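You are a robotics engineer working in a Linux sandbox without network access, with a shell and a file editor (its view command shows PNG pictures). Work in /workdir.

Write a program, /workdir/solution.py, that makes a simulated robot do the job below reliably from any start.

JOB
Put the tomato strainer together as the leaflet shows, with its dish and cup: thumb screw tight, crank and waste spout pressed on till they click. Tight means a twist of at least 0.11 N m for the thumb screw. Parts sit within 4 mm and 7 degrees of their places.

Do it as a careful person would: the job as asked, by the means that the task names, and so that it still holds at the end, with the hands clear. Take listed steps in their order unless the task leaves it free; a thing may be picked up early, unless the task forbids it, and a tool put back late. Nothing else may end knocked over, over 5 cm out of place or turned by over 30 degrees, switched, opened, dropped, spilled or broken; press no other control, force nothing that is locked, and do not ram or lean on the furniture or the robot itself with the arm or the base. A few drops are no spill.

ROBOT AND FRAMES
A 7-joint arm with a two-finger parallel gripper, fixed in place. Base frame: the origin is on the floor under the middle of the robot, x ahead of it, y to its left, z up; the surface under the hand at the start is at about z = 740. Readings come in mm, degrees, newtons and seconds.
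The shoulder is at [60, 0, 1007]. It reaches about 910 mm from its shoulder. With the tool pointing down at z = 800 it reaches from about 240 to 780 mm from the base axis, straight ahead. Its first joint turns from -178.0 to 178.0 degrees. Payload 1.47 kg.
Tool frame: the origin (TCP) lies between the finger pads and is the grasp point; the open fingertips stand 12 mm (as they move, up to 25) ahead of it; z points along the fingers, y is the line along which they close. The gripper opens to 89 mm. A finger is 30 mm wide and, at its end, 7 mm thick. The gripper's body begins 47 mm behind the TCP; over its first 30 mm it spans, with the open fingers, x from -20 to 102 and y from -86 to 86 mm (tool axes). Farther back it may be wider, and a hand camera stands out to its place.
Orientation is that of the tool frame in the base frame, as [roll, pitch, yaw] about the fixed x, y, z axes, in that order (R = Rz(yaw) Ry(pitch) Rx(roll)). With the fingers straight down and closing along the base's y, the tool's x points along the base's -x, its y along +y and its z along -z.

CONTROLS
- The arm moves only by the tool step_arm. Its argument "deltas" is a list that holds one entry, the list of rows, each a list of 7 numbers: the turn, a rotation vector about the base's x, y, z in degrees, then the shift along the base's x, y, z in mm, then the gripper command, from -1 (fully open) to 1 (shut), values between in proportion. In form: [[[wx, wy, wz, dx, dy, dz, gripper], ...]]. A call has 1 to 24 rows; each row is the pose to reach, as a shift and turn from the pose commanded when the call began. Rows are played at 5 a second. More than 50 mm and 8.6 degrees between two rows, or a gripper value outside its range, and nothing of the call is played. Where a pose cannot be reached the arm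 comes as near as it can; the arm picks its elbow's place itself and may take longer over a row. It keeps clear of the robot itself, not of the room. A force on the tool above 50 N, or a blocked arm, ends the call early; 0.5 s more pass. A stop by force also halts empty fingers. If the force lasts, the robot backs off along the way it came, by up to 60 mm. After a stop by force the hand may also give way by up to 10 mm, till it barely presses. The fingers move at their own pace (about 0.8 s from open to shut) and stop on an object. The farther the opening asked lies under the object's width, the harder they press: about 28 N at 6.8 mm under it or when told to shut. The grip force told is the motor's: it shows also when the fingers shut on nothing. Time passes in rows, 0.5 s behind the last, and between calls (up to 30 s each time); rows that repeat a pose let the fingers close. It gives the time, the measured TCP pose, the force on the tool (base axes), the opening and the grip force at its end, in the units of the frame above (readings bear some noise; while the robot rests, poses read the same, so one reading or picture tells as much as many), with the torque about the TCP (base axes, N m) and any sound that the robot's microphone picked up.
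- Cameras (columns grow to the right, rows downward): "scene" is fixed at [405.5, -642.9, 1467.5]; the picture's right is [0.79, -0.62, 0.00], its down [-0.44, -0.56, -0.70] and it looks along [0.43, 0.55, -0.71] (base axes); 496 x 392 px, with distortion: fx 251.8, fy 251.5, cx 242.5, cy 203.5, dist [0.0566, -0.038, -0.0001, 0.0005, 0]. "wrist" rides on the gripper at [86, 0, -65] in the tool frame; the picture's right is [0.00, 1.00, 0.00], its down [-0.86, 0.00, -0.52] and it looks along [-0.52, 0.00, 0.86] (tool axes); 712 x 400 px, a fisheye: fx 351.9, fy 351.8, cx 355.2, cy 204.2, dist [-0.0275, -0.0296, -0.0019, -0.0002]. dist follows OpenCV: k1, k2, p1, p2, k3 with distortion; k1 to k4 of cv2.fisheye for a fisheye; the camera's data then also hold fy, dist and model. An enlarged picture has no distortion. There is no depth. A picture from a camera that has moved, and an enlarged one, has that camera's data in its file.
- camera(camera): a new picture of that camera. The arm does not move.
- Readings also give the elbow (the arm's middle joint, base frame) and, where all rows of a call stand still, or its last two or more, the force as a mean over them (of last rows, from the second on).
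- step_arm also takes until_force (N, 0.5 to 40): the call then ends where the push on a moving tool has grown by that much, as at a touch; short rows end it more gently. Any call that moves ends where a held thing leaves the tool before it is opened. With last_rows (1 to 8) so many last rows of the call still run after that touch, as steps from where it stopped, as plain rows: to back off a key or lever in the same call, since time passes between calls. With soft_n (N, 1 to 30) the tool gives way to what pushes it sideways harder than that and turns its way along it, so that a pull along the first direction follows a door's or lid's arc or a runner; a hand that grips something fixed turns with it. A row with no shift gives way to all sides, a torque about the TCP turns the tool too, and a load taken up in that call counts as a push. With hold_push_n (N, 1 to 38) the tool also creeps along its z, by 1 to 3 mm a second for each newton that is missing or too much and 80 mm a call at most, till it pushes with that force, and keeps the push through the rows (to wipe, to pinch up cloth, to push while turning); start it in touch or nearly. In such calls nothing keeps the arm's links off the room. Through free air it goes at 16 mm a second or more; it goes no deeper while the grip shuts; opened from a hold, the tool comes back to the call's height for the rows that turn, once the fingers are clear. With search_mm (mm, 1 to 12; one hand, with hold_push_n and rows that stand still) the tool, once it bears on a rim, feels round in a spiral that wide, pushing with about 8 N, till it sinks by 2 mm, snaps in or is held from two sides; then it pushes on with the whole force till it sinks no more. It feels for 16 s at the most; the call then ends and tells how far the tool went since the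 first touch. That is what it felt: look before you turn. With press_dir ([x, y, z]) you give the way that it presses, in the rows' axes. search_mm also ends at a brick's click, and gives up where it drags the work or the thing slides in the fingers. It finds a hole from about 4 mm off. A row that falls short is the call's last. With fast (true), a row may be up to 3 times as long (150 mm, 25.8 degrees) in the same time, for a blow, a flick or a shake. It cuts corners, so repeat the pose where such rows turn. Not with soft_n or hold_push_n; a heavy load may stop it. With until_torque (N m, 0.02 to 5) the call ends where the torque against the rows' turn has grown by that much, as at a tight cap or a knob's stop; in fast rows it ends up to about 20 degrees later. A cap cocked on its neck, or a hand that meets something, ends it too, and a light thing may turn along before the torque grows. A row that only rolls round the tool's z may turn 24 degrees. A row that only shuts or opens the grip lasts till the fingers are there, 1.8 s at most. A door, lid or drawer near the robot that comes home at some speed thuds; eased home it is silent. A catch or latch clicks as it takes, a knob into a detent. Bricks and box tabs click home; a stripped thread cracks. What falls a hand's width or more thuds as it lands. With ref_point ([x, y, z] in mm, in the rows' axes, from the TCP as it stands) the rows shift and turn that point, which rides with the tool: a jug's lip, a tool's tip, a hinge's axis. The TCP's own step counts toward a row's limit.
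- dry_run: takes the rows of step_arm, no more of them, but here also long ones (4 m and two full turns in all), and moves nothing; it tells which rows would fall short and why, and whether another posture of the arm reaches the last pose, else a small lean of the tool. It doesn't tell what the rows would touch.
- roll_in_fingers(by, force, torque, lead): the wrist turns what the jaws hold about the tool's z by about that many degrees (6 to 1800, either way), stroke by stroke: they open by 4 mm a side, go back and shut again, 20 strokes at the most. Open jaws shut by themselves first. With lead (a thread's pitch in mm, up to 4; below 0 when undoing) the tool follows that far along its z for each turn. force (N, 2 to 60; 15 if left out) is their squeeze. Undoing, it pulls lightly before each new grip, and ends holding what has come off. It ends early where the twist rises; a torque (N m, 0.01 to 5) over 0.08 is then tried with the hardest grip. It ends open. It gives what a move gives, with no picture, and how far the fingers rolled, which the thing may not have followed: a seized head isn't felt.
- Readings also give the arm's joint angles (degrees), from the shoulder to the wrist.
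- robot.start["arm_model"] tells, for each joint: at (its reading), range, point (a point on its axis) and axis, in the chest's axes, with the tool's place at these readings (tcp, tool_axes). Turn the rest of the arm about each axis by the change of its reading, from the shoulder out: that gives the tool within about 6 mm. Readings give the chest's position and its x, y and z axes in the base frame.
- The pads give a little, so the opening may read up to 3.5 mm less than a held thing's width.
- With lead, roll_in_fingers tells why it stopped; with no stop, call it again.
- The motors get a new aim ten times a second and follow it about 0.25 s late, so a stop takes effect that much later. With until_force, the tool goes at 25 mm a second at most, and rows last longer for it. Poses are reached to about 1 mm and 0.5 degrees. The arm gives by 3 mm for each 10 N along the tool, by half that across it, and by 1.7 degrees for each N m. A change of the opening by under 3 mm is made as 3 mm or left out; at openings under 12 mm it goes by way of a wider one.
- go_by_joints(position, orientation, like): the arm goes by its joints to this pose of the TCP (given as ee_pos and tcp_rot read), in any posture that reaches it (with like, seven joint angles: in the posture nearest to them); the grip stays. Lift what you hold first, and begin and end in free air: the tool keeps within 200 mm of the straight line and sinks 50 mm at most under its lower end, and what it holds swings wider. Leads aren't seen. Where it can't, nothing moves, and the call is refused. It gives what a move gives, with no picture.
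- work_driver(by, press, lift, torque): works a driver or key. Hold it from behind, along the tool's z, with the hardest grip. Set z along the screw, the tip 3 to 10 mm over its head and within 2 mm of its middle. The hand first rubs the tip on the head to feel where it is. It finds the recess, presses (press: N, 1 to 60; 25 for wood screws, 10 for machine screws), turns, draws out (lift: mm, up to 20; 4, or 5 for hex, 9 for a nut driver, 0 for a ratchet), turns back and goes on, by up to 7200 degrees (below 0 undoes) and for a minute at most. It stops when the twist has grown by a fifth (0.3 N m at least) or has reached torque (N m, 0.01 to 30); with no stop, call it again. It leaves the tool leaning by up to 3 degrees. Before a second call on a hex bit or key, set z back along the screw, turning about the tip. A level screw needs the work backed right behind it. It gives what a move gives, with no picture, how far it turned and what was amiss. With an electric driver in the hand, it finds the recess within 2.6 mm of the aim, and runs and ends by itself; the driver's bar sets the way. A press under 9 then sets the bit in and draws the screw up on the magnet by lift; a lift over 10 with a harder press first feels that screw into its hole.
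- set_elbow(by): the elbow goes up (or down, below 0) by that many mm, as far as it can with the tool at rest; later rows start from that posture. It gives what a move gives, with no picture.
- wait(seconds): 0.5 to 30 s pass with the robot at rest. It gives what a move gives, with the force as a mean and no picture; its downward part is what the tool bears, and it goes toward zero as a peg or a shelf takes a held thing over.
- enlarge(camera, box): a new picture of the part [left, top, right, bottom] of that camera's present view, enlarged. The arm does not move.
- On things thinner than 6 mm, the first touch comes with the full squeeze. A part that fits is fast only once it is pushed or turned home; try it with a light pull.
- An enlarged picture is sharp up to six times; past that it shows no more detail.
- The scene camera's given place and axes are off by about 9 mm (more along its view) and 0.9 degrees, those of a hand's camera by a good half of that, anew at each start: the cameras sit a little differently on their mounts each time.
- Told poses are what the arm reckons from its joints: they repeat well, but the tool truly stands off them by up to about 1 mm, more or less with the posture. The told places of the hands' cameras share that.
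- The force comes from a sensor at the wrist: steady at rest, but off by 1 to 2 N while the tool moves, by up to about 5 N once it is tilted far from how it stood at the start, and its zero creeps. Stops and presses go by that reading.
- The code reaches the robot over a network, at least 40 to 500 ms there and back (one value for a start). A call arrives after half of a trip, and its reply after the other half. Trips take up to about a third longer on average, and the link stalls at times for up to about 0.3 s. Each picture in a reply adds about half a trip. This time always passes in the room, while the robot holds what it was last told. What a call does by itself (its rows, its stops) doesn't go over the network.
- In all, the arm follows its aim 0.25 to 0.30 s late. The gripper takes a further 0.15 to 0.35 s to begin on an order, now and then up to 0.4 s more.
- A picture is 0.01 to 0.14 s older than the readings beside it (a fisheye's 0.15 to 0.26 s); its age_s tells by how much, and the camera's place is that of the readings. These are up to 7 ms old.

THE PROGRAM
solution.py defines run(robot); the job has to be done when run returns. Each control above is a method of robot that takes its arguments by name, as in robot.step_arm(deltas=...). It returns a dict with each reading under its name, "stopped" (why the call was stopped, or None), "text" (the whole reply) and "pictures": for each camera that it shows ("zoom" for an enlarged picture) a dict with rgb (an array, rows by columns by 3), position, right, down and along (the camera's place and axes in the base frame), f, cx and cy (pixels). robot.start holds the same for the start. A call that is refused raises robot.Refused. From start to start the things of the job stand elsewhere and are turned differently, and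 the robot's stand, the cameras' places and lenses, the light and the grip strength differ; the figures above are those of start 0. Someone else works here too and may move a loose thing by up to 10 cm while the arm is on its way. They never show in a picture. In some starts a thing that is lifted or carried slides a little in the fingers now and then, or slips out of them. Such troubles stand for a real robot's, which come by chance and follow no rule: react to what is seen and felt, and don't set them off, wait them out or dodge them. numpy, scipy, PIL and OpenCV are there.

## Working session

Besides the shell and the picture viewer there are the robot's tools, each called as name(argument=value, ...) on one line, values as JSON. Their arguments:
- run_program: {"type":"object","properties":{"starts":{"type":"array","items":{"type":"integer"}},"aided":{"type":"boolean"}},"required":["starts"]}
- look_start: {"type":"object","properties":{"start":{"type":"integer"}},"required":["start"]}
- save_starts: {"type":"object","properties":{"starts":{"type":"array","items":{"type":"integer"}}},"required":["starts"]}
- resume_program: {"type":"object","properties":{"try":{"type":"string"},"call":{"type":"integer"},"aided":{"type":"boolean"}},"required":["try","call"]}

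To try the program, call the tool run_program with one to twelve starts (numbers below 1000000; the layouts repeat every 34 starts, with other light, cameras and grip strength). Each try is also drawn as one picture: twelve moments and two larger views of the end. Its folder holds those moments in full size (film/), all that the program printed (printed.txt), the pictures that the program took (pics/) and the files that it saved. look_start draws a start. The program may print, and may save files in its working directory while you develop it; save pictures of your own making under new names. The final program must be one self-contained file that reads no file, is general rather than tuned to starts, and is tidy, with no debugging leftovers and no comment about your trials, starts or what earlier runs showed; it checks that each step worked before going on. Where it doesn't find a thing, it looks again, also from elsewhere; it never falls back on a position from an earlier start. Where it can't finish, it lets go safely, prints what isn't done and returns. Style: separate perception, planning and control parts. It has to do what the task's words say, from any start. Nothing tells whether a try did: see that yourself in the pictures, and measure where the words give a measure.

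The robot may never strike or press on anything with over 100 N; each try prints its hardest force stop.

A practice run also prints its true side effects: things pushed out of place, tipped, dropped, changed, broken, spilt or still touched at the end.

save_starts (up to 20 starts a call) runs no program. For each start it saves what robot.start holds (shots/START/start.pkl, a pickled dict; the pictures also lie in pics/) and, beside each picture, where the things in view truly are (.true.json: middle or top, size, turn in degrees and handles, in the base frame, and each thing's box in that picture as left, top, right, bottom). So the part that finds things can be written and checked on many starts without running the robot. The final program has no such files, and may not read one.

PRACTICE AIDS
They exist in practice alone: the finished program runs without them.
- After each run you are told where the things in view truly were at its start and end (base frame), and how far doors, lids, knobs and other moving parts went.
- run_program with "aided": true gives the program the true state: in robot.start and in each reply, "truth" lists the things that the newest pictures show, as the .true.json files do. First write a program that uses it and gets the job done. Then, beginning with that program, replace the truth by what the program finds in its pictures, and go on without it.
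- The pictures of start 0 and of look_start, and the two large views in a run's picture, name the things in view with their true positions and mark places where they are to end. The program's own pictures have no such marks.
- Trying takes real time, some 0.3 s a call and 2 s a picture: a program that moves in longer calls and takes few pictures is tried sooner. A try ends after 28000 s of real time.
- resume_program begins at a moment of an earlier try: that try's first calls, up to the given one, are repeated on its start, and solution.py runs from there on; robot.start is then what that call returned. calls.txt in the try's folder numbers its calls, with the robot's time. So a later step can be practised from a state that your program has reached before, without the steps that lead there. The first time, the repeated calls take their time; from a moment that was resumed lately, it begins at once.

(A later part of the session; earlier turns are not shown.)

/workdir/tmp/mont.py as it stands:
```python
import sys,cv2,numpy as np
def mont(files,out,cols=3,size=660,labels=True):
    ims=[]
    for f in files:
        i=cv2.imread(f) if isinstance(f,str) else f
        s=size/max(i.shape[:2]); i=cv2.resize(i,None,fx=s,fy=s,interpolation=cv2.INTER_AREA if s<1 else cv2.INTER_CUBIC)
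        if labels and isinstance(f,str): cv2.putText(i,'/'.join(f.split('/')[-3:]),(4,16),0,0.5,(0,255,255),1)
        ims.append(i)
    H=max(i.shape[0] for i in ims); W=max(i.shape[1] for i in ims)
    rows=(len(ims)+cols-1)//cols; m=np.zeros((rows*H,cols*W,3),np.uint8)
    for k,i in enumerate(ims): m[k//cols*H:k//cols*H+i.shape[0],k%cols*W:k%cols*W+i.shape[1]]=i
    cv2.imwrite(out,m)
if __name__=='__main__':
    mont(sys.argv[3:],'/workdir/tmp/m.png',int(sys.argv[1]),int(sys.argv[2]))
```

```bash
cd /workdir; cat src/60_job.py
```

```text
# =============================================================================
# Control: handling the parts
# =============================================================================

class Fitter:
    """Takes parts up and fits them."""
    # Sideways shifts (mm) for the tries at a seat.
    NUDGES = ((0, 0), (0, 0), (1.3, 0), (-1.3, 0), (0, 1.3), (0, -1.3))

    def __init__(self, robot):
        self.arm, self.room = Arm(robot), Room()
        self.scout = Scout(self.arm, self.room)
        self.planner = self.scout.planner
        self.grip = None
        self.clicked = set()

    def home(self, name, stand=None):
        """Where a part belongs.  The spout follows the screen, which hangs a little in the barrel."""
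        places = self.room.places
        home = places['stand'] @ SEATS[name].home
        if name == 'spout':
            home = places['screen'] @ pose(Z * apply(inverse(places['screen']), home[:3, 3])[2])
        return home if stand is None else stand @ inverse(places['stand']) @ home

    def way_out(self, name):
        return self.room.places['stand'][:3, :3] @ SEATS[name].out

    def offsets(self, name, T):
        """How far a pose stands out of the part's seat, how far to its side, and its tilt from it."""
        home, out = self.home(name), self.way_out(name)
        shift = apply(T, SEATS[name].borne) - apply(home, SEATS[name].borne)
        tilt = angle_between(T[:3, 2], home[:3, 2])
        if name == 'dish':
            tilt = max(tilt, min(angle_between(T[:3, 0], side * home[:3, 0]) for side in (1, -1)))
        return shift @ out, norm(shift - (shift @ out) * out), tilt

    def is_on_its_way(self, name, T):
        """Whether a part at T is in its seat's mouth, so that it can only move along the way in."""
        out, aside, tilt = self.offsets(name, T)
        return abs(SEATS[name].out[2]) < 0.5 and out < SEATS[name].lead - 8 and aside < 8 and tilt < 12

    def find(self, name, last):
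        """Looks for a lost part.  One that was last on its way in may have stayed there, or gone home."""
        out, aside, _ = self.offsets(name, last)
        self.scout.search(name, last, [last, self.home(name)] if aside < 15 and out < SEATS[name].lead + 5 else [])

    def take(self, name):
        """Grips a part, and lifts it unless it is in its seat's mouth."""
        arm, room = self.arm, self.room
        self.planner.seat_costs.clear()
        tool = None
        for _ in range(4):
            previous = tool
            _, plan = self.planner.grasp(name, room.places[name], self.home(name), near=previous)
            if plan is None:
                loose = [other for other in room.places if other in SEATS and other != name and not self.is_home(other)]
                other = self.planner.hindrance(name, self.home(name), loose)
                if other:
                    raise Hemmed(name, other)
                raise Missing(f'there is no way to grip the {name}', room.places[name])
            grip, tool = plan
            if previous is not None and is_near(tool, previous, 20, 20):
                break
            arm.opening = grip.opening
            self.scout.go(grip.drawn_back(tool, HOVER))
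            self.scout.inspect(name)
        arm.opening, close = grip.opening, grip.drawn_back(tool, 8)
        arm.settle(grip.drawn_back(tool, HOVER - 15))
        arm.follow(path_through([arm.tool, close], 5) + path_through([close, tool], 2), until_force=4)
        if is_near(arm.tool, tool, 3.5, 5):
            arm.grip(grip.squeeze)
        too_wide = 2.5 if room.is_over('rest', room.centre(name), 5) else 6  # the rest's horns are wider than the parts
        if not arm.is_holding or not -6 < arm.gap - grip.width < too_wide:
            arm.grip(grip.opening)
            arm.move(grip.drawn_back(arm.tool, HOVER), stride=20)
            self.planner.failed_grasps.append(tool)
            raise Missing(f'the fingers missed the {name}', room.places[name])
        place = room.places.pop(name)
        room.load = name, shifted(inverse(arm.tool) @ place, -Y * (inverse(arm.tool) @ tool)[1, 3])
        self.grip = grip
        if not self.is_on_its_way(name, place):
            self.clicked.discard(name)
            arm.move(grip.drawn_back(arm.tool, 30 if arm.tool[2, 3] < CRADLE or name not in CRADLED else 45), stride=12)

    def let_go(self):
        """Opens the fingers and takes them away upwards."""
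        name, held = self.room.load
        self.room.places[name], self.room.load = self.arm.tool @ held, None
        self.arm.grip(self.grip.release)
        self.arm.shift(Z * HOVER, stride=15)

    def lay_aside(self):
        """Puts the held part on the table, so that it can be gripped in a better way."""
        name, held = self.room.load
        tool = self.planner.laying(name, held, self.arm.tool[:3, 3], self.home(name), self.grip.opening)
        self.scout.go(None if tool is None else shifted(tool, Z * 40))
        self.arm.move(shifted(tool, Z * 12), stride=4, until_force=3)
        self.arm.move(shifted(tool, -Z * 6), stride=1.2, until_force=2.5)
        self.scout.check_load()
        self.let_go()
        self.room.places[name] = on_table(name, self.room.places[name])

    def seating(self, name, stand=None, near=None):
        return self.planner.seating(name, self.room.load[1], self.home(name, stand), self.grip.release, near,
                                    least=0.3, bend=34)[1]

    def insert(self, name):
        """Brings the held part to its seat and pushes it home.  Returns whether it got there."""
        arm, scout, seat, out = self.arm, self.scout, SEATS[name], self.way_out(name)
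        quality = scout.inspect_load()
        if self.is_on_its_way(name, arm.tool @ self.room.load[1]):
            if self.push_on(name):
                return True
            self.back_out(name)
            arm.shift(above(out))
        tool = self.seating(name)
        if tool is None or not quality or self.grip.makeshift:
            return False
        scout.go(shifted(tool, out * seat.lead + above(out)))
        stand = scout.stand_from_here(apply(self.home(name), seat.borne))
        across_way = axes_from(out, stand[:3, 1])[:, :2]
        for nudge in self.NUDGES:
            for _ in range(3):
                tool = self.seating(name, stand, near=tool)
                if tool is not None:
                    arm.settle(shifted(tool, out * seat.lead))
                    held = self.room.load[1]
                    quality = scout.inspect_load()
                if tool is None or not quality:
                    arm.shift(above(out))
                    return False
                if is_near(held, self.room.load[1], 3, 3):
                    break
            tool = shifted(tool @ held @ inverse(self.room.load[1]), across_way @ nudge)
            if self.push_home(name, tool, seat.lead):
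                return True
            met_nothing = (arm.tool - tool)[:3, 3] @ out < 1
            self.back_out(name)
            if met_nothing:
                break
        arm.shift(above(out))
        return False

    def back_out(self, name):
        """Draws the held part out of its seat's mouth.  After a firm push, that takes more than one move."""
        for _ in range(4):
            self.scout.check_load()
            left = SEATS[name].lead - self.offsets(name, self.arm.tool @ self.room.load[1])[0]
            if left > 1.5:
                self.arm.shift(self.way_out(name) * left, stride=5, until_force=20)

    def push_on(self, name, turn=0.0):
        """Pushes a held part that is on its way in home from where it is, turned about that way."""
        tool = self.seating(name, near=self.arm.tool)
        if tool is None or turn_between(tool, self.arm.tool) > 20:
            return False
        lead = max(self.offsets(name, self.arm.tool @ self.room.load[1])[0], 2)
        return self.push_home(name, turned(tool, self.way_out(name) * turn, self.home(name)[:3, 3]), lead)

    def push_home(self, name, tool, lead):
        """Goes the last lead mm to the tool pose, gently.  Returns whether the part is home, with its click."""
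        arm, seat, out = self.arm, SEATS[name], self.way_out(name)
        rows = path_through([arm.tool, shifted(tool, out * lead)], 2, 2)
        for end, stride in seat.legs[1:]:
            if end < lead:
                rows += path_through([rows[-1], shifted(tool, out * end)], stride)
        self.push(name, rows, until_force=seat.push)
        if (arm.tool - tool)[:3, 3] @ out > (6 if seat.snaps else 2.2):
            return False
        for _ in range(4):
            if self.lacks_click(name) and arm.force @ out < 22:
                self.push(name, path_through([arm.tool, shifted(arm.tool, -out * 3)], 1), until_force=12)
        return not self.lacks_click(name)

    def push(self, name, rows, until_force):
        """Moves the held part, and listens for its click."""
        self.arm.heard = ''
        self.arm.follow(rows, until_force=until_force)
        if self.arm.heard_click:
            self.clicked.add(name)
        self.scout.check_load()

    def lacks_click(self, name):
        return SEATS[name].snaps and name not in self.clicked

    def is_home(self, name):
        """Whether a part is in its seat.  One that has clicked on hangs from what it sits on, and may sag."""
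        out, aside, tilt = self.offsets(name, self.room.places[name])
        if name in ('dish', 'cup') and out > 1 and tilt > 2.2:
            return False  # it stands on one of the ribs round its place
        return np.hypot(max(out, 0) if name == 'screw' else out, aside) < (6 if SEATS[name].snaps else 3) and tilt < 6

    def look_at_seat(self, name, lean):
        """A picture of a part at the stand, taken from the robot's side."""
        distance = 150 + 1.3 * SHAPES[name].radius
        self.scout.face(self.room.centre(name), distance, heading(self.room.places['stand'][:3, 1]), lean)
        return self.scout.picture_of(name)

    def measure(self, name, views):
        """Notes the place of a part at the stand."""
        quality, T = sight_seated(name, self.room.places[name], views)
        if quality > Scout.AGREED:
            self.room.places[name] = T
        return quality > Scout.AGREED

    def is_seated(self, name):
        """Looks at a part from here, if in doubt also from other sides, and tells whether it is in its seat."""
        views = [self.scout.picture_of(name)] if self.scout.sees(name) else []
        seen = False
        for lean in (65, 20, None):
            seen = bool(views) and self.measure(name, views)
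            if seen and self.is_home(name):
                return True
            if lean:
                views.append(self.look_at_seat(name, lean))
        if not seen:
            raise Missing(f'the {name} has not stayed in its place', self.room.places[name])
        return False

    def droop(self):
        return self.offsets('screen', self.room.places['screen'])[2]

    def measure_screen(self):
        self.measure('screen', [self.look_at_seat('screen', lean) for lean in (75, 20)])

    def set_screen(self, name):
        """Puts the screen in, and turns it till it hardly droops: only then does the thumb screw meet its groove."""
        if not self.place(name):
            return False
        if self.droop() > SCREEN_DROOP - 0.1:
            self.measure_screen()
        came_loose = 'screw' in self.room.places and self.is_home('screw')
        for turns in range(5):
            if self.droop() < SCREEN_DROOP and (turns or not came_loose):
                break
            self.take(name)
            self.scout.inspect_load()
            self.push_on(name, SCREEN_TURN)
            self.let_go()
            self.measure_screen()
        return self.is_home(name)

    def tighten_screw(self, name):
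        """Screws in the thumb screw that stands in its boss.  Returns whether it is tight."""
        if not self.place(name):
            return False
        arm, scout, home = self.arm, self.scout, self.home('screw')
        start = self.room.places['screw'][2, 3]
        tool = pose((*home[:2, 3], start + 27 + fingertip(24.5)), tool_axes(heading(home[:3, 3])))
        arm.opening = 40
        scout.go(shifted(tool, Z * 40))
        tool = shifted(tool, (self.home('screw', scout.stand_from_here(home[:3, 3])) - home)[:3, 3] * (1, 1, 0))
        arm.settle(shifted(tool, Z * 25))
        arm.move(tool, stride=3, until_force=4)
        stopped = 'the fingers do not get round it'
        if is_near(arm.tool, tool, 3, 3):
            for degrees in (1440, 1080, 720):
                stopped = arm.roll(degrees, SCREW_TWIST, SCREW_PITCH)
                if stopped:
                    break
        arm.grip(40)
        arm.shift(Z * HOVER)
        self.room.places['screw'] = shifted(home, -Z * SCREW_TRAVEL)
        if not self.measure('screw', [self.look_at_seat('screw', lean) for lean in (75, 40)]):
            raise Missing('the thumb screw is not in its boss', home)
        return 'twist' in (stopped or '') and self.offsets('screw', self.room.places['screw'])[0] < 1.7 - SCREW_TRAVEL

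    def hang_crank(self, name):
        """Sets the crank hanging straight down, by closing the fingers loosely round its handle."""
        arm, home = self.arm, self.home(name)
        if angle_between(self.room.places[name][:3, 0], home[:3, 0]) < 2:
            return True
        tool = self.planner.straightening(home)
        if tool is not None:
            arm.opening = 60
            self.scout.go(shifted(tool, Z * 90))
            arm.move(tool, stride=5, until_force=4)
            if is_near(arm.tool, tool, 4, 4):
                arm.grip(24)
                arm.grip(50)
            arm.shift(Z * 90)
        self.measure(name, [self.look_at_seat(name, 40)])
        return angle_between(self.room.places[name][:3, 0], home[:3, 0]) < 6

    def press_crank(self):
        arm, out = self.arm, self.way_out('crank')
        tool = self.planner.pressing(apply(self.home('crank'), Z * 25), out)
        arm.opening = 0
        self.scout.go(None if tool is None else shifted(tool, Z * HOVER))
        arm.move(tool, stride=6, until_force=4)
        if is_near(arm.tool, tool, 4, 4):
            arm.shift(-out * 27, stride=1, until_force=4)
            arm.move(tool, stride=4)
        arm.shift(Z * HOVER)

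    def turn_spout(self):
        """Turns the spout a little, and the screen with it."""
        self.take('spout')
        self.arm.move(turned(self.arm.tool, self.way_out('spout') * SCREEN_TURN, self.home('spout')[:3, 3]),
                      stride=0.7, until_force=12)
        self.let_go()

    def level_spout(self, name):
        """The screen droops again when the spout is pressed on.  A light push on the crank's hub raises both.

        They stay up if the screen catches on the thumb screw, which depends on how it is turned.
        """
        level = apply(self.room.places['stand'] @ SEATS[name].home, SHAPES[name].centre)
        for turns in range(5):
            if turns:
                self.turn_spout()
            self.press_crank()
            self.measure(name, [self.look_at_seat(name, lean) for lean in (75, 20)])
            if norm(self.room.centre(name) - level) < SPOUT_SAG + 0.2 * turns:
                return True
        return False

    def place(self, name):
        """Gets a part into its seat from wherever it is.  Returns whether it is there."""
        if not self.room.load:
            if self.is_home(name) and not self.lacks_click(name):
                return True
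            if name == 'spout':
                self.measure_screen()
            self.take(name)
        if not self.insert(name):
            self.lay_aside()
            return False
        self.let_go()
        if name == 'crank':
            self.arm.rest(10)
            self.room.places[name] = pose(self.room.places[name][:3, 3], self.home(name)[:3, :3])
        return self.is_seated(name)

    def fit(self, name):
        return {'screen': self.set_screen, 'screw': self.tighten_screw}.get(name, self.place)(name)

    def keep(self, name):
        """Sees to it that a part which was in its seat still is."""
        is_there = (not self.room.load and self.is_home(name) and self.is_seated(name)) or self.fit(name)
        return is_there and (name != 'crank' or self.hang_crank(name))

    def clear_away(self, name):
        """Moves a part out of the way of the work.  Returns whether it is."""
        if not self.room.load:
            self.take(name)
        self.scout.inspect_load()
        self.lay_aside()
        self.scout.inspect(name)
        return not self.room.is_in_the_way(name)


# =============================================================================
# The job
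# =============================================================================

class Job:
    # What has to be in its place for a part to go on.
    BEARERS = {'bushing': ('screen',), 'crank': ('screen', 'bushing'), 'spout': ('screen',), 'plunger': ('hopper',)}

    def __init__(self, robot):
        self.fitter = Fitter(robot)
        self.arm, self.room, self.scout = self.fitter.arm, self.fitter.room, self.fitter.scout
        self.done = []
        self.has_slipped = False

    def persist(self, action, name, tries=8):
        """Does something with a part, trying again after mishaps.  Returns whether it is done."""
        fitter, last, vain_searches = self.fitter, self.room.places['stand'], 0
        for _ in range(tries):
            try:
                if name not in self.room.places and not self.room.load:
                    fitter.find(name, last)
                if action(name):
                    return True
                if action == fitter.fit:
                    self.look_again_at(self.BEARERS.get(name, ()))
            except (Mishap, self.arm.robot.Refused) as mishap:
                print(f'Trouble with the {name}: {mishap}.')
                self.has_slipped |= isinstance(mishap, Slipped)
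                vain_searches += isinstance(mishap, Lost)
                if isinstance(mishap, Missing):
                    self.room.places.pop(name, None)
                    last = mishap.last
                if isinstance(mishap, Hemmed) and action != fitter.clear_away:
                    fitter.planner.kept_free.append(self.room.centre(name))
                    self.persist(fitter.clear_away, mishap.other)
            if vain_searches > 1 or (self.room.load and self.room.load[0] != name):
                break
        return False

    def look_again_at(self, names):
        for name in names:
            if name in self.done and not self.room.load and not self.persist(self.fitter.keep, name):
                self.done.remove(name)

    def work(self):
        """Goes through the leaflet's steps, till one fails that the next depend on."""
        fitter = self.fitter
        finishing = {'crank': fitter.hang_crank, 'spout': fitter.level_spout}
        self.scout.survey()
        for name in SEATS:
            for other in ('plunger', 'hopper') if name in ('bushing', 'crank') else ():
                if self.room.is_in_the_way(other) and not self.room.load:
                    self.persist(fitter.clear_away, other)
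            if self.room.load or not self.persist(fitter.fit, name):
                return
            if name not in finishing or self.persist(finishing[name], name, tries=3):
                self.done.append(name)
                print(f'The {name} is in its place.')
            if self.has_slipped:
                self.has_slipped = False
                self.look_again_at(other for other in ('dish', 'cup', 'crank') if other != name)

    def empty_hand(self):
        if self.room.load:
            self.fitter.lay_aside()

    def withdraw(self):
        """Takes the hand clear; what it still holds is first set down right under it."""
        if self.room.load:
            self.arm.shift(-Z * (self.arm.tool[2, 3] - TABLE), stride=4, until_force=3)
            self.fitter.let_go()
        self.arm.opening = FULL_OPENING
        self.scout.overlook((480, 0), 420)


def run(robot):
    job = Job(robot)
    for part in (job.work, job.empty_hand, job.withdraw):
        try:
            part()
        except Exception as error:  # whatever has gone wrong, the hand is still to be emptied and taken clear
            print(f'Stopped: {error}.')
    left = [name for name in SEATS if name not in job.done]
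    print('Not done: ' + ', '.join(left) + '.' if left else 'The strainer is put together.')
```

```bash
cd /workdir; ls runs | grep 047; cat runs/047_start20/printed.txt; echo ----; cat runs/047_start22/printed.txt; ls runs/047_start20 runs/047_start20/pics | head -80; cat tmp/devlog.py
```

```text
047_start20
047_start21
047_start22
047_start23
047_start24
047_start25
047_start26
047_start27
047_start28
047_start29
047_start30
047_start31
The dish is in its place.
The cup is in its place.
The auger is in its place.
The screen is in its place.
Trouble with the screw: there is no way to grip the screw.
The screw is in its place.
The bushing is in its place.
The crank is in its place.
The spout is in its place.
The hopper is in its place.
Trouble with the plunger: the plunger is not where it was.
Trouble with the plunger: the plunger is not where it was.
Trouble with the plunger: the plunger is not where it was.
Trouble with the plunger: the plunger is not where it was.
Trouble with the plunger: the plunger is not where it was.
Trouble with the plunger: the plunger is not where it was.
Trouble with the plunger: the plunger is not where it was.
Trouble with the plunger: the plunger is not where it was.
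Not done: plunger.
----
The dish is in its place.
Trouble with the cup: the cup is not where it was.
The cup is in its place.
The auger is in its place.
The screen is in its place.
Trouble with the screw: there is no way to grip the screw.
Trouble with the screw: there is no way to grip the screw.
Trouble with the screw: there is no way to grip the screw.
Trouble with the screw: there is no way to grip the screw.
Trouble with the screw: there is no way to grip the screw.
Trouble with the screw: there is no way to grip the screw.
Trouble with the screw: there is no way to grip the screw.
Trouble with the screw: there is no way to grip the screw.
Not done: screw, bushing, crank, spout, hopper, plunger.
runs/047_start20:
calls.txt
film
film.png
pics
printed.txt
solution.py

runs/047_start20/pics:
000_scene.json
000_scene.png
000_wrist.json
000_wrist.png
004_wrist.json
004_wrist.png
007_wrist.json
007_wrist.png
011_wrist.json
011_wrist.png
015_wrist.json
015_wrist.png
019_zoom.json
019_zoom.png
023_zoom.json
023_zoom.png
027_zoom.json
027_zoom.png
030_zoom.json
030_zoom.png
034_zoom.json
034_zoom.png
041_zoom.json
041_zoom.png
049_zoom.json
049_zoom.png
054_zoom.json
054_zoom.png
058_zoom.json
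058_zoom.png
065_zoom.json
065_zoom.png
071_zoom.json
071_zoom.png
079_zoom.json
079_zoom.png
083_zoom.json
083_zoom.png
086_zoom.json
086_zoom.png
092_zoom.json
092_zoom.png
097_zoom.json
097_zoom.png
104_zoom.json
104_zoom.png
109_zoom.json
109_zoom.png
112_zoom.json
112_zoom.png
119_zoom.json
119_zoom.png
123_zoom.json
123_zoom.png
130_zoom.json
130_zoom.png
134_zoom.json
134_zoom.png
142_zoom.json
142_zoom.png
148_zoom.json
148_zoom.png
155_zoom.json
155_zoom.png
159_zoom.json
159_zoom.png
163_zoom.json
163_zoom.png
171_zoom.json
171_zoom.png
175_zoom.json


# ---------------------------------------------------------------- dev logging
import pickle as _pk, time as _tm, traceback as _tb, os as _os
np.set_printoptions(precision=1, suppress=True, linewidth=200)
RESUME = globals().get('RESUME'); STOP_AFTER = globals().get('STOP_AFTER'); ONLY = globals().get('ONLY')
_NM={'pulp dish':'dish','skins cup':'cup','strainer auger':'auger','strainer screen':'screen','shaft bushing':'bushing','strainer hopper':'hopper','strainer plunger':'plunger','thumb screw':'screw','strainer crank':'crank','waste spout':'spout','drying rest':'rest','peg block':'block'}
class _D: calls=0; clock=0.0; truth={}; n=0; job=None; t0=_tm.process_time()
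def _six(T): return np.r_[T[:3,3],rotvec(T[:3,:3])]
def _desc(T):
    if T is None: return 'None'
    l,f=lean_and_facing(T); return f'{T[:3,3].round()} lean {norm(l):.0f}>{heading(T[:3,2]):.0f} face {f:.0f}'
_LOG=open('log.txt','w'); _print=print
def _log(*a): _print(f'[{_D.calls} {_D.clock:.0f}s]',*a,file=_LOG,flush=True)
def print(*a):
    _log('PRINT',*a)
    if 'is in its place' not in a[0]: _print(a[0][:60] if 'Traceback' not in a[0] else a[0][-400:])
class _Robot:
    def __init__(s,r): s.r=r; s.start=r.start; s.Refused=r.Refused
    def __getattr__(s,name):
        def call(**k):
            try: rep=getattr(s.r,name)(**k)
            except s.r.Refused as e:
                _log('REFUSED',name,str(e)[:60],np.array(k.get('position',[])).round(),np.array(k.get('like',[])).round(),'from',_D.job.arm.tool[:3,3].round(),_D.job.arm.joints.round()); raise
            _D.calls+=1; _D.clock=rep.get('clock',_D.clock)
            h=[l for l in rep['text'].splitlines() if 'heard' in l]
            if rep.get('stopped') or h: _log('  ',name,str(rep.get('stopped')).replace('the force on the tool changed by as much as was asked; the commanded pose','force')[:(25 if 'as was asked;' in str(rep.get('stopped')) else 150)],h,'F',np.array(rep.get('ft_force',[0]*3)),'gap',rep.get('finger_gap'))
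            tr=rep.get('truth') or []
            if rep.get('pictures'):
                for t in (tr.get('things',[]) if isinstance(tr,dict) else tr):
                    n=_NM.get(t['name'],t['name']); old=_D.truth.get(n); _D.truth[n]=t
                    if old and n!=getattr(_D,'cur',None) and norm(np.array(old['centre'])-t['centre'])>4: _log('   TRUTH moved',n,old['centre'],'->',t['centre'],t['yaw'],t['tilt'])
            return rep
        return call
def _overlay(v,items,size=480):
    im=v.rgb[:,:,::-1].copy(); s=size/max(v.size); im=cv2.resize(im,None,fx=s,fy=s,interpolation=cv2.INTER_AREA)
    for sh,T in items:
        p,_=sh.edges(T,v.eye,7/v.scale_at(apply(T,sh.centre)))
        for c,pl in v.covers:
            if c is not sh and type(sh) is Shape or c is v.covers[0][0]: p=p[~c.hides(pl,p,v.eye)]
        u=v.project(p)
        for q in (u[v.holds(u)]+0.5)*s-0.5: cv2.circle(im,(int(q[0]*16),int(q[1]*16)),10,(255,0,255),-1,cv2.LINE_AA,4)
    return im
def _save(tag,v,items,size=480):
    cv2.imwrite(f'o{_D.calls:04d}_{tag}.jpg',_overlay(v,items,size),[cv2.IMWRITE_JPEG_QUALITY,88])
def _dump(tag,*x): _pk.dump(x,open(f'd{_D.calls:04d}_{tag}.pkl','wb'))
def _slim(v):
    import copy; w=copy.copy(v); w.__dict__={k:x for k,x in v.__dict__.items() if k not in('lab','colours','rgb','covers')}
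    nm={id(s):n for n,s in SHAPES.items()}
    return dict(w.__dict__,png=cv2.imencode('.png',v.rgb)[1],gap=_D.job.arm.gap,covers=[(nm[id(c)],T) for c,T in v.covers[1:]])
def _err(n,T):
    t=_D.truth.get(n); return '' if not t else f"err {apply(T,SHAPES[n].centre)-t['centre']} (true {t['centre']} {t['yaw']}/{t['tilt']})"
def _wrapf(name,post):
    f=globals()[name]
    def g(*a,**k):
        r=f(*a,**k); post(r,*a,**k); return r
    globals()[name]=g
def _wrapm(cls,name,pre=None,post=None):
    f=getattr(cls,name)
    def g(s,*a,**k):
        if pre: pre(s,*a,**k)
        r=f(s,*a,**k)
        if post: post(r,s,*a,**k)
        return r
    g.__name__=name; setattr(cls,name,g)
def _p_lying(r,n,guess,views,free=False):
    _log(f'   lying {n} q={r[0]:.2f} moved {(r[1]-guess)[:3,3]} {turn_between(r[1],guess):.0f}deg',_err(n,r[1])); _save('lying_'+n,views[0],[(SHAPES[n],r[1])]); _dump('lying_'+n,guess,[_slim(v) for v in views],r)
def _p_held(r,n,held,view):
    gap=_D.job.arm.gap
    _log(f'   held {n} q={r[0]:.2f} gap {gap} change {_six(r[1]@inverse(held))}',_err(n,view.tool@r[1])); _save('held_'+n,view,[(SHAPES[n],view.tool@r[1])]); _dump('held_'+n,held,[_slim(view)],r)
def _p_seated(r,n,guess,views):
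    _log(f'   seated {n} q={r[0]:.2f} offsets {np.array(_D.job.fitter.offsets(n,r[1]))} in stand {_six(inverse(_D.job.room.places["stand"])@r[1])[:3]}',_err(n,r[1])); _save('seated_'+n,views[0],[(SHAPES[n],r[1])]); _dump('seated_'+n,guess,[_slim(v) for v in views],r)
def _p_any(r,n,guesses,views):
    _log(f'   anyhow {n} q={r[0]:.2f} z {r[1][:3,2].round(2).tolist()}',_err(n,r[1])); _dump('any_'+n,guesses,[_slim(v) for v in views],r)
    for i,v in enumerate(views): _save(f'any{i}_'+n,v,[(SHAPES[n],r[1])])
_wrapf('sight_anyhow',_p_any); _wrapf('sight_lying',_p_lying); _wrapf('sight_held',_p_held); _wrapf('sight_seated',_p_seated)
def _p_cal(r,stand,mount,views):
    _log('   stand',_six(r[1]),'mount',_six(inverse(mount)@r[2]).round(2).tolist(),'agree',[round(float(agreement(STAND,r[1],[v])),2) for v in views])
    for i,v in enumerate(views): _save(f'cal{i}',v,[(STAND,r[1])])
_wrapf('sight_stand_and_mount',_p_cal)
def _p_spot(r,s,names,views):
    if 'screw' in names:
        _log('   table',s.room.table[:,0].min(0),s.room.table[:,0].max(0))
        _log('   spotted',' '.join(f"{n}:"+(f"{norm(s.room.centre(n)-_D.truth[n]['centre']):.0f}" if n in _D.truth else '?') if n in s.room.places else n+':NONE' for n in names))
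        for i,v in enumerate(views): _save(f'survey{i}',v,[(SHAPES[n],T) for n,T in s.room.places.items()],712)
        _dump('survey',[_slim(v) for v in views],dict(s.room.places),dict(_D.truth))
_wrapm(Scout,'spot_all',post=_p_spot)
_wrapm(Scout,'stand_from_here',post=lambda r,s,near:_log('   stand from here',apply(r@inverse(s.room.places['stand']),near)-near))
_wrapm(Scout,'search',pre=lambda s,n,last,likely:_log(' search',n,last[:3,3],len(likely)))
_wrapm(Scout,'confirm',post=lambda r,s,n,T,likely:_log('   confirm',n,T[:3,3],r))
def _p_route(r,s,manner,strain):
    start,goal=s.stations[:2]
    if r is None: _dump('noroute',s.room.places,s.room.load,s.room.table,start,s.joints,goal,s.opening,0); _log('   NO ROUTE',manner.__name__,strain,_desc(start),'->',_desc(goal),s.least.round())
    elif s.room.load: _log('   carry',manner.__name__,' > '.join(f"{apply(T@s.room.load[1],SHAPES[s.room.load[0]].centre).round()[:2]} h{s.height(T):.0f}" for T in [start]+[l[0][-1] for l in r]))
_wrapm(Router,'way',post=_p_route)
def _p_grasp(r,s,n,place,home,near=None,regrip=True):
    if regrip: _log(f'  grasp {n} cost {r[0]:.0f}',*((f'#{GRIPS[n].index(r[1][0])}',_desc(r[1][1])) if r[1] else ()))
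_wrapm(Planner,'grasp',post=_p_grasp)
_wrapm(Planner,'laying',post=lambda r,s,n,*a:_log('  laying',n,_desc(r)))
_wrapm(Fitter,'take',post=lambda r,s,n:_log('  took',n,'gap',s.arm.gap,s.arm.reading['finger_force']))
def _p_push(r,s,n,tool,lead):
    _log('  push',n,r,f'short by {(s.arm.tool-tool)[:3,3]@s.way_out(n):.1f}',_desc(tool),'F',s.arm.force,'gap',s.arm.gap,'j',s.arm.joints.round())
_wrapm(Fitter,'push_home',post=_p_push)
_wrapm(Fitter,'tighten_screw',post=lambda r,s,n:_log('  tighten',r))
_wrapm(Arm,'roll',post=lambda r,s,*a:_log('   roll',[l for l in s.reading['text'].splitlines() if 'roll' in l.lower()][:2],s.tool[:3,3]))
_wrapm(Fitter,'hang_crank',pre=lambda s,n:_log('  hang crank',f"{angle_between(s.room.places['crank'][:3,0],-Z):.1f}"),post=lambda r,s,n:_log('  hung',r,f"{angle_between(s.room.places['crank'][:3,0],-Z):.1f}"))
def _p_persist(s,action,n,**k):
    _D.cur=n; e=s.scout.eyes
    _log('STEP',action.__name__,n,f'cpu {_tm.process_time()-_D.t0:.0f}')
    _pk.dump(dict(lens=e.lens,mount=e.mount,told=e.told_mount,tone=e.tone,table=s.room.table,places=s.room.places,load=s.room.load,grip=GRIPS[s.room.load[0]].index(s.fitter.grip) if s.room.load else None,opening=s.arm.opening,done=s.done,clicked=s.fitter.clicked,calls=_D.calls,truth=_D.truth),open(f's{_D.calls:04d}_{n}.state','wb'))
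    if STOP_AFTER and STOP_AFTER in s.done: raise SystemExit
_wrapm(Job,'persist',pre=_p_persist)
_Job_init=Job.__init__
def _init(s,robot):
    global SEATS
    d=_pk.load(open('/workdir/runs/'+RESUME,'rb')) if RESUME else None
    if d: robot.start=dict(robot.start,pictures={'wrist':d['lens']})
    _Job_init(s,robot); _D.job=s
    if d:
        e=s.scout.eyes; e.mount,e.told_mount,e.tone=d['mount'],d['told'],d['tone']; s.room.places=d['places']; s.room.table=d['table']; s.room.load=d['load']; s.fitter.grip=d.get('grip') is not None and GRIPS[d['load'][0]][d['grip']]; s.arm.opening=d['opening']; _D.calls=d['calls']; _D.truth=d['truth']
        s.fitter.clicked=d.get('clicked',globals().get('CLICKED',set()))
        s.scout.survey=lambda:None; p=s.persist
        s.persist=lambda a,n,**k: True if n in d['done'] and n not in s.done else p(a,n,**k)
Job.__init__=_init
def _traced(name):
    f=getattr(Job,name)
    def g(s):
        try: return f(s)
        except Mishap: raise
        except Exception: print('Traceback '+_tb.format_exc()[-900:]); raise
    g.__name__=name; setattr(Job,name,g)
for _n in ('work','empty_hand','withdraw'): _traced(_n)
_run=run
def run(robot):
    try: _run(_Robot(robot))
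    except SystemExit: _log('stopped for dev')
    except Exception: print('Traceback '+_tb.format_exc()[-900:])
    _log(f'END cpu {_tm.process_time()-_D.t0:.0f}')
def _p_follow(r,s,poses,**k):
    if not r and poses and not is_near(s.tool,poses[-1],4,3): _log('   SHORT',_desc(poses[-1]),'got',_desc(s.tool),s.joints.round(),s.reading['text'][:160].replace('\n',' '))
_wrapm(Arm,'follow',post=_p_follow)
def _p_swing(r,s,T,j):
    if not is_near(s.tool,T,4,3) or np.abs(s.joints-j).max()>25: _log('   SWING off',_desc(T),'got',_desc(s.tool),s.joints.round(),'wanted',j.round())
_wrapm(Arm,'swing',post=_p_swing)

_wrapm(Fitter,'level_spout',post=lambda r,s,n:_log('  levelled',r,apply(inverse(s.room.places['stand']),s.room.centre('spout'))-(174,0,104.8)))
```

```bash
cd /workdir; tail -120 runs/047_start20/calls.txt | cut -c1-150 | head -70; ls runs/047_start20/pics/*.png | tail -50 | tr '\n' ' '
```

```text
401 1017.0 s camera
402 1020.2 s go_by_joints
403 1021.6 s wait
404 1022.1 s enlarge
405 1025.9 s go_by_joints
406 1027.3 s wait
407 1027.8 s enlarge
408 1030.1 s go_by_joints
409 1032.3 s go_by_joints
410 1033.8 s wait
411 1034.2 s enlarge
412 1043.1 s step_arm
413 1045.8 s go_by_joints
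414 1047.9 s go_by_joints
415 1049.4 s wait
416 1049.8 s enlarge
417 1052.7 s wait
418 1054.8 s step_arm
419 1056.9 s step_arm
420 1058.3 s wait
421 1058.8 s camera
422 1062.0 s go_by_joints
423 1063.4 s wait
424 1063.9 s enlarge
425 1067.7 s go_by_joints
426 1069.2 s wait
427 1069.6 s enlarge
428 1072.0 s go_by_joints
429 1074.0 s go_by_joints
430 1075.5 s wait
431 1075.9 s enlarge
432 1084.9 s step_arm
433 1088.6 s go_by_joints
434 1090.0 s step_arm
435 1091.4 s wait
436 1091.8 s enlarge
437 1094.7 s wait
438 1096.9 s step_arm
439 1099.1 s step_arm
440 1100.5 s wait
441 1101.0 s camera
442 1104.3 s go_by_joints
443 1105.7 s wait
444 1106.2 s enlarge
445 1109.9 s go_by_joints
446 1111.4 s wait
447 1111.9 s enlarge
448 1114.9 s go_by_joints
449 1116.7 s step_arm
450 1118.1 s wait
451 1118.6 s enlarge
452 1127.3 s step_arm
453 1129.5 s go_by_joints
454 1132.3 s go_by_joints
455 1133.7 s wait
456 1134.1 s enlarge
457 1137.0 s wait
458 1139.3 s step_arm
459 1141.5 s step_arm
460 1143.0 s wait
461 1143.5 s camera
462 1146.7 s go_by_joints
463 1148.2 s wait
464 1148.7 s enlarge
465 1152.6 s go_by_joints
466 1154.0 s wait
467 1154.5 s enlarge
468 1156.8 s go_by_joints
469 1158.9 s go_by_joints
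470 1160.3 s wait
runs/047_start20/pics/355_zoom.png runs/047_start20/pics/361_zoom.png runs/047_start20/pics/367_zoom.png runs/047_start20/pics/371_zoom.png runs/047_start20/pics/374_zoom.png runs/047_start20/pics/379_zoom.png runs/047_start20/pics/391_zoom.png runs/047_start20/pics/395_zoom.png runs/047_start20/pics/400_zoom.png runs/047_start20/pics/407_zoom.png runs/047_start20/pics/411_zoom.png runs/047_start20/pics/414_zoom.png runs/047_start20/pics/420_zoom.png runs/047_start20/pics/425_zoom.png runs/047_start20/pics/431_wrist.png runs/047_start20/pics/434_zoom.png runs/047_start20/pics/437_zoom.png runs/047_start20/pics/441_zoom.png runs/047_start20/pics/446_zoom.png runs/047_start20/pics/451_wrist.png runs/047_start20/pics/454_zoom.png runs/047_start20/pics/458_zoom.png runs/047_start20/pics/462_zoom.png runs/047_start20/pics/467_zoom.png runs/047_start20/pics/472_wrist.png runs/047_start20/pics/475_zoom.png runs/047_start20/pics/478_zoom.png runs/047_start20/pics/482_zoom.png runs/047_start20/pics/488_zoom.png runs/047_start20/pics/493_wrist.png runs/047_start20/pics/496_zoom.png runs/047_start20/pics/499_zoom.png runs/047_start20/pics/503_zoom.png runs/047_start20/pics/508_zoom.png runs/047_start20/pics/514_wrist.png runs/047_start20/pics/517_zoom.png runs/047_start20/pics/520_zoom.png runs/047_start20/pics/524_zoom.png runs/047_start20/pics/529_zoom.png runs/047_start20/pics/534_wrist.png runs/047_start20/pics/537_zoom.png runs/047_start20/pics/540_zoom.png runs/047_start20/pics/544_zoom.png runs/047_start20/pics/550_zoom.png runs/047_start20/pics/555_wrist.png runs/047_start20/pics/558_zoom.png runs/047_start20/pics/561_zoom.png runs/047_start20/pics/565_zoom.png runs/047_start20/pics/570_zoom.png runs/047_start20/pics/575_wrist.png 
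```

```bash
cd /workdir; P=runs/047_start20/pics; python3 tmp/mont.py 4 420 $P/425_zoom.png $P/431_wrist.png $P/434_zoom.png $P/437_zoom.png $P/441_zoom.png $P/446_zoom.png $P/467_zoom.png $P/488_zoom.png
```

```text
(no output)
```

View /workdir/tmp/m.png

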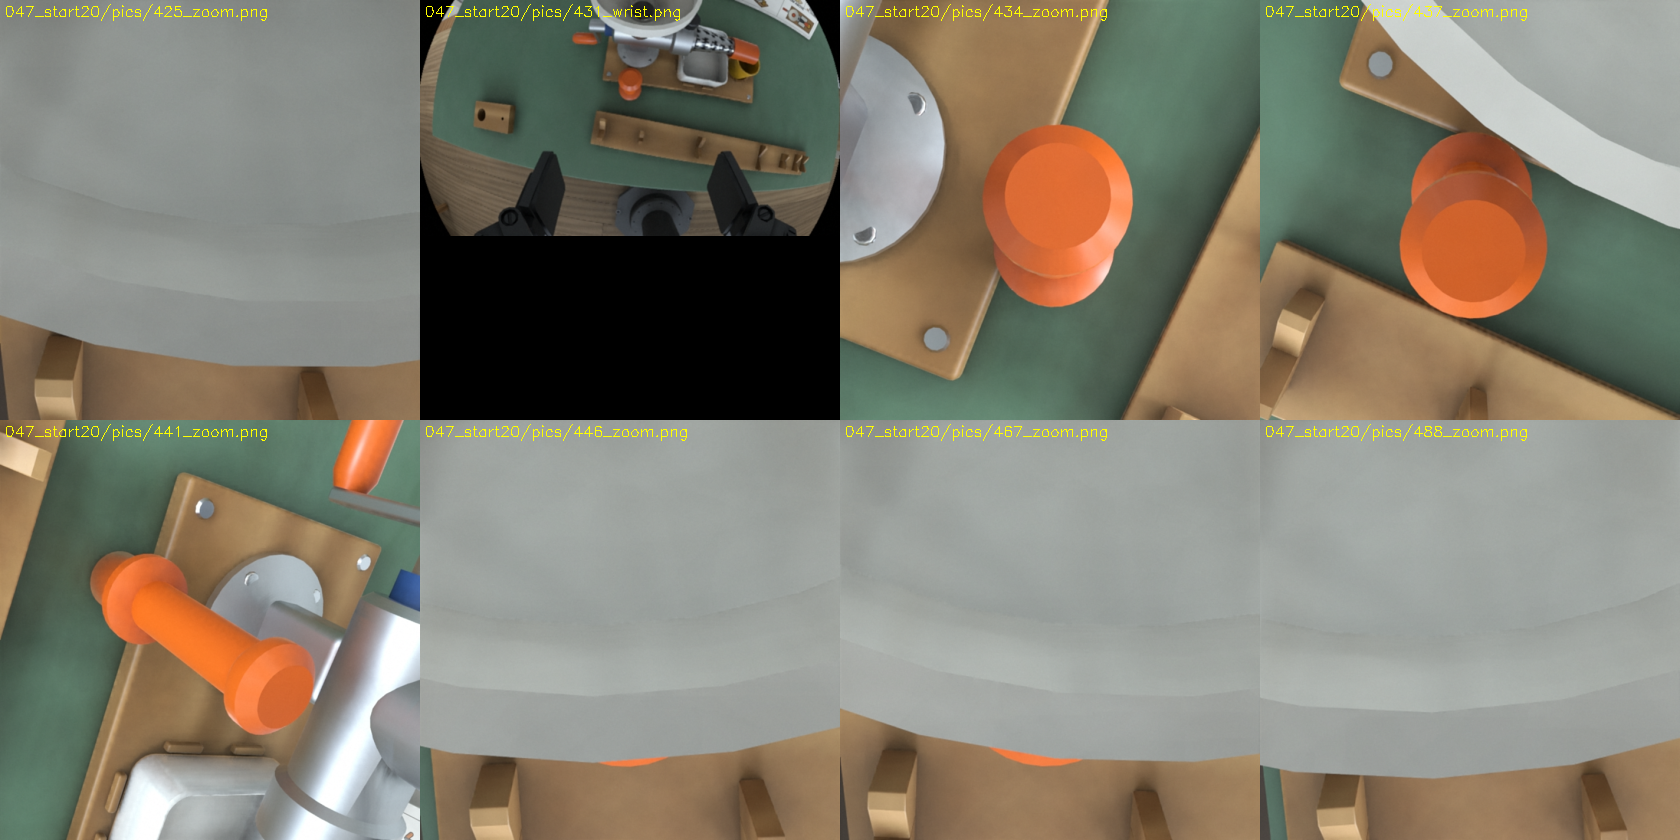

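```bash
cd /workdir; P=runs/047_start22/pics; ls $P/*.png | sed -n 1,200p | tail -62 | tr '\n' ' '; cat tmp/sim.py
```

```text
runs/047_start22/pics/007_wrist.png runs/047_start22/pics/011_wrist.png runs/047_start22/pics/014_wrist.png runs/047_start22/pics/018_zoom.png runs/047_start22/pics/022_zoom.png runs/047_start22/pics/025_zoom.png runs/047_start22/pics/029_zoom.png runs/047_start22/pics/033_zoom.png runs/047_start22/pics/040_zoom.png runs/047_start22/pics/047_zoom.png runs/047_start22/pics/052_zoom.png runs/047_start22/pics/056_zoom.png runs/047_start22/pics/062_zoom.png runs/047_start22/pics/070_zoom.png runs/047_start22/pics/077_wrist.png runs/047_start22/pics/082_zoom.png runs/047_start22/pics/087_zoom.png runs/047_start22/pics/092_zoom.png runs/047_start22/pics/098_zoom.png runs/047_start22/pics/106_zoom.png runs/047_start22/pics/111_zoom.png runs/047_start22/pics/114_zoom.png runs/047_start22/pics/120_zoom.png runs/047_start22/pics/127_zoom.png runs/047_start22/pics/134_zoom.png runs/047_start22/pics/139_zoom.png runs/047_start22/pics/142_zoom.png runs/047_start22/pics/151_zoom.png runs/047_start22/pics/156_zoom.png runs/047_start22/pics/163_zoom.png runs/047_start22/pics/166_zoom.png runs/047_start22/pics/170_zoom.png runs/047_start22/pics/178_zoom.png runs/047_start22/pics/184_wrist.png runs/047_start22/pics/187_zoom.png runs/047_start22/pics/192_zoom.png runs/047_start22/pics/195_zoom.png runs/047_start22/pics/200_wrist.png runs/047_start22/pics/203_zoom.png runs/047_start22/pics/208_zoom.png runs/047_start22/pics/211_zoom.png runs/047_start22/pics/216_wrist.png runs/047_start22/pics/219_zoom.png runs/047_start22/pics/223_zoom.png runs/047_start22/pics/226_zoom.png runs/047_start22/pics/231_wrist.png runs/047_start22/pics/234_zoom.png runs/047_start22/pics/238_zoom.png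 runs/047_start22/pics/242_zoom.png runs/047_start22/pics/246_wrist.png runs/047_start22/pics/249_zoom.png runs/047_start22/pics/254_zoom.png runs/047_start22/pics/257_zoom.png runs/047_start22/pics/262_wrist.png runs/047_start22/pics/265_zoom.png runs/047_start22/pics/269_zoom.png runs/047_start22/pics/272_zoom.png runs/047_start22/pics/277_wrist.png runs/047_start22/pics/280_zoom.png runs/047_start22/pics/284_zoom.png runs/047_start22/pics/287_zoom.png runs/047_start22/pics/292_wrist.png # kinematic dry run of the whole job: python3 sim.py mode seeds...   (mode: plain | moved | dropped)
from dev import *
import builtins
MOUNT0=pose((86.3,0,-64.6),axes_from((-.5166,0,.8562),Y))
START=pickle.load(open('/workdir/shots/0/start.pkl','rb'))
def layouts():
    L={}
    for f in sorted(f for f in glob.glob('/workdir/runs/*/d*_survey.pkl') if f[14:17]>='022')[::-1]:
        s=int(f.split('_start')[1].split('/')[0])%34; c=f'/workdir/tmp/lay2_{s}.pkl'
        if not os.path.exists(c):
            vs,P,_=pickle.load(open(f,'rb')); st=sorted(glob.glob(os.path.dirname(f)+'/s*_dish.state'))
            if not st: continue
            d=pickle.load(open(st[0],'rb')); pickle.dump((d['places'],d['table']),open(c,'wb'))
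        L[s]=pickle.load(open(c,'rb'))
    return L
class FakeRobot:
    start=START
    class Refused(Exception): pass
def desc(T):
    l,f=lean_and_facing(T); return f'{T[:3,3].round()} lean {norm(l):.0f}>{heading(T[:3,2]):.0f} face {f:.0f}'
class SimArm(Arm):
    def __init__(s,robot):
        s.robot=robot; s.opening=FULL_OPENING; s.heard=''; s.q=np.array(START['joint angles'],float); s.T=tool_pose(s.q); s.g=FULL_OPENING; s.width=None; s.notes=[]; s.lines=0
    tool=property(lambda s:s.T); joints=property(lambda s:s.q); gap=property(lambda s:s.g); force=property(lambda s:np.zeros(3))
    is_holding=property(lambda s:s.g>s.opening+1)
    def rest(s,seconds=0): pass
    def follow(s,poses,**o):
        for T in poses:
            q=followed(s.q,T)
            if q is None: s.notes.append('unreachable '+desc(T)); return 'unreachable'
            s.T,s.q=T,q
        s.g=max(s.opening,s.width or 0)
    def swing(s,T,q): s.T,s.q=T,q
    def roll(s,*a): return 'twist'
import dev; dev.Arm=SimArm
WAY=Router.way
def patch(job,log):
    f,sc,room,arm=job.fitter,job.scout,job.room,job.arm
    sc.inspect=lambda n:None; sc.inspect_load=lambda enough=0:0.9; sc.stand_from_here=lambda near:room.places['stand']
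    sc.picture_of=lambda *a:None; sc.eyes.wide=lambda:None; sc.eyes.mount=MOUNT0
    def measure(n,v):
        if n=='crank':
            room.places[n]=f.home(n)@pose(axes=rot(Z*4))
        return True
    f.measure=measure
    seen=f.is_seated
    def is_seated(n):
        for lean in (65,20): measure(n,f.look_at_seat(n,lean))
        return f.is_home(n)
    f.is_seated=is_seated
    def push(n,tool,lead): f.clicked.add(n); return not arm.move(tool)
    f.push_home=push; f.droop=lambda:2.0
    la=f.lay_aside
    def lay(): log.append(f'lay {room.load[0]}'); la()
    f.lay_aside=lay
    g0=f.planner.grasp
    def grasp(n,place,home,near=None,regrip=True):
        r=g0(n,place,home,near,regrip)
        if regrip and r[1]: arm.width=r[1][0].width; job.last=r
        return r
    f.planner.grasp=grasp
    lg=f.let_go
    def let_go():
        n=room.load[0]; lg(); arm.width=None; low=apply(room.places[n],SHAPES[n].points)[:,2].min()
        if low<TABLE: room.places[n]=shifted(room.places[n],Z*(TABLE-low))
    f.let_go=let_go
    def search(n,last,likely): raise SystemExit(f'LOST {n}')
    sc.search=search
    job.stats={}
    def way(s,manner,strain):
        t=time.time(); r=WAY(s,manner,strain); start,goal=s.stations[:2]; job.rt+=time.time()-t
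        if r is None:
            job.stats['no'+manner.__name__]=job.stats.get('no'+manner.__name__,0)+1
            if strain==np.inf:
                log.append(f'NO ROUTE {manner.__name__} {desc(start)} -> {desc(goal)} {s.least.round()} load {room.load and room.load[0]}')
                pickle.dump((room.places,room.load,room.table,start,s.joints,goal,s.opening,0),open('/workdir/tmp/noroute.pkl','wb'))
        elif os.environ.get('V') and room.load:
            builtins.print('  ',room.load[0],manner.__name__,f'{time.time()-t:.1f}s',' > '.join(f"{apply(T@room.load[1],SHAPES[room.load[0]].centre).round()[:2]} h{s.height(T):.0f}" for T in [start]+[l[0][-1] for l in r]))
        return r
    Router.way=way; job.rt=0
    def survey():
        for spot in sc.SURVEY: sc.overlook(spot)
        stand=room.places['stand']; ahead=heading(stand[:3,1])
        for target,distance,facing,lean in CAL: sc.face(apply(stand,target),distance,ahead+facing,lean)
    sc.survey=survey
CAL=(((-10,0,110),260,90,10),((20,0,120),230,0,0),((90,0,30),400,0,31),((30,0,120),260,0,55),((50,0,110),250,-90,0))
def disturb(room,name,rng,anyhow,far=100):
    T0=room.places.pop(name); c0=apply(T0,SHAPES[name].centre)
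    for _ in range(500):
        ways=attitudes(name)[name in CRADLED:]
        way=ways[rng.integers(len(ways) if name!='dish' else 1)] if anyhow else ways[0]
        T=turned(way,Z*rng.uniform(0,360),(0,0,0)) if anyhow else T0; c=c0+bearing(rng.uniform(0,360))*rng.uniform(30,far)
        T=shifted(T,(c-apply(T,SHAPES[name].centre))*(1,1,0)); pts=apply(T,part_skin(name))
        if room.gap(pts,('table',))>(1 if anyhow else 10) and min(room.from_table_edge(p) for p in pts[::15])>20: room.places[name]=T; return True
    room.places[name]=T0; return False
LOOSE=('block','hopper','dish','cup','crank','plunger','screw')
def synth(room,L,rng):
    stand=room.places['stand'][:3,3]
    for n in LOOSE: room.places.pop(n,None)
    for n in LOOSE:
        for _ in range(3000):
            P=L[rng.choice(sorted(L))][0]
            if n not in P: continue
            c=apply(P[n],SHAPES[n].centre)
            if n=='screw' and P[n][0,3]-P['stand'][0,3]>250: continue
            c=c-P['stand'][:3,3]+stand+rng.normal(0,60 if n not in('block','crank') else 25,3)
            T=P[n] if n=='block' else turned(P[n],Z*(rng.normal(0,12) if n=='crank' else rng.uniform(0,360)),(0,0,0))
            T=shifted(T,(c-apply(T,SHAPES[n].centre))*(1,1,0)); pts=apply(T,part_skin(n))
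            if 380<norm(c[:2])<(915 if n=='hopper' else 875) and room.gap(pts*(1,1,0)+Z*750,('table',))>(12 if n in('hopper','cup','crank') else 25) and room.gap(pts,('table',))>12 and min(room.from_table_edge(p) for p in pts[::9])>12 and not room.is_over('leaflet',c,20): room.places[n]=T; break
        else: raise SystemExit('no place for '+n)
def play(L,mode,seed,only=None):

    keys=sorted(L); s=keys[seed%len(keys)]; rng=np.random.default_rng(seed); log=[]
    job=Job(FakeRobot()); room=job.room; room.places={k:v.copy() for k,v in L[s][0].items()}; room.table=L[s][1]; patch(job,log)
    dev.print=lambda m:log.append(m) if 'is in its place' not in m else None
    if mode=='synth' or os.environ.get('SYNTH'): synth(room,L,rng)
    pickle.dump((room.places,room.table),open(f'/tmp/lay_{mode}{seed}.pkl','wb'))
    if mode!='plain':
        p0=job.persist; did=set()
        def persist(action,n,**k):
            if n not in did and action.__name__ =='fit' and (mode!='moved' or n not in CRADLED) and (only is None or n in only):
                did.add(n); mode=='synth' or disturb(room,n,rng,mode=='dropped' or n in CRADLED); T=room.places[n]; job.now=f'{n} at {room.centre(n).round()} z {T[:3,2].round(2)}'
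                k0=len(log); keep=(dict(room.places),room.table,job.arm.T,job.arm.q)
                try: ok=p0(action,n,**k)
                except SystemExit as e: log.append(str(e)); ok=False
                if not ok:
                    pickle.dump(keep,open(f'/tmp/fail_{mode}{seed}_{n}.pkl','wb'))
                    log[k0:]=['FAIL '+job.now+': '+' | '.join(dict.fromkeys(log[k0:]))[:330]]
                    room.load=None; job.arm.width=None; room.places[n]=job.fitter.home(n); job.arm.T=pose((450,0,1100),tool_axes(0)); job.arm.q=best_posture(job.arm.T)
                else: log[k0:]=[f'({n} x{len(log)-k0})'] if len(log)>k0 else []
                return True
            return p0(action,n,**k)
        job.persist=persist
    t=time.time()
    try: job.work(); job.withdraw()
    except (Mishap,SystemExit) as e: log.append(f'STOP {e}')
    builtins.print(f'seed {seed} layout {s} done {len(job.done)} {time.time()-t:.0f}s route {job.rt:.0f}s {job.stats}',*[m for m in log if m[0]=='('],flush=True)
    for m in dict.fromkeys(log+job.arm.notes):
        if m[0]!='(': builtins.print('    ',m,flush=True)
if __name__=='__main__':
    L=layouts(); only=os.environ.get('ONLY'); 
    for seed in sys.argv[2:]: play(L,sys.argv[1],int(seed),only and only.split(','))
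```

```bash
cd /workdir; P=runs/047_start22/pics; python3 tmp/mont.py 3 560 $P/184_wrist.png $P/187_zoom.png $P/192_zoom.png $P/195_zoom.png $P/011_wrist.png $P/000_scene.png
```

```text
(no output)
```

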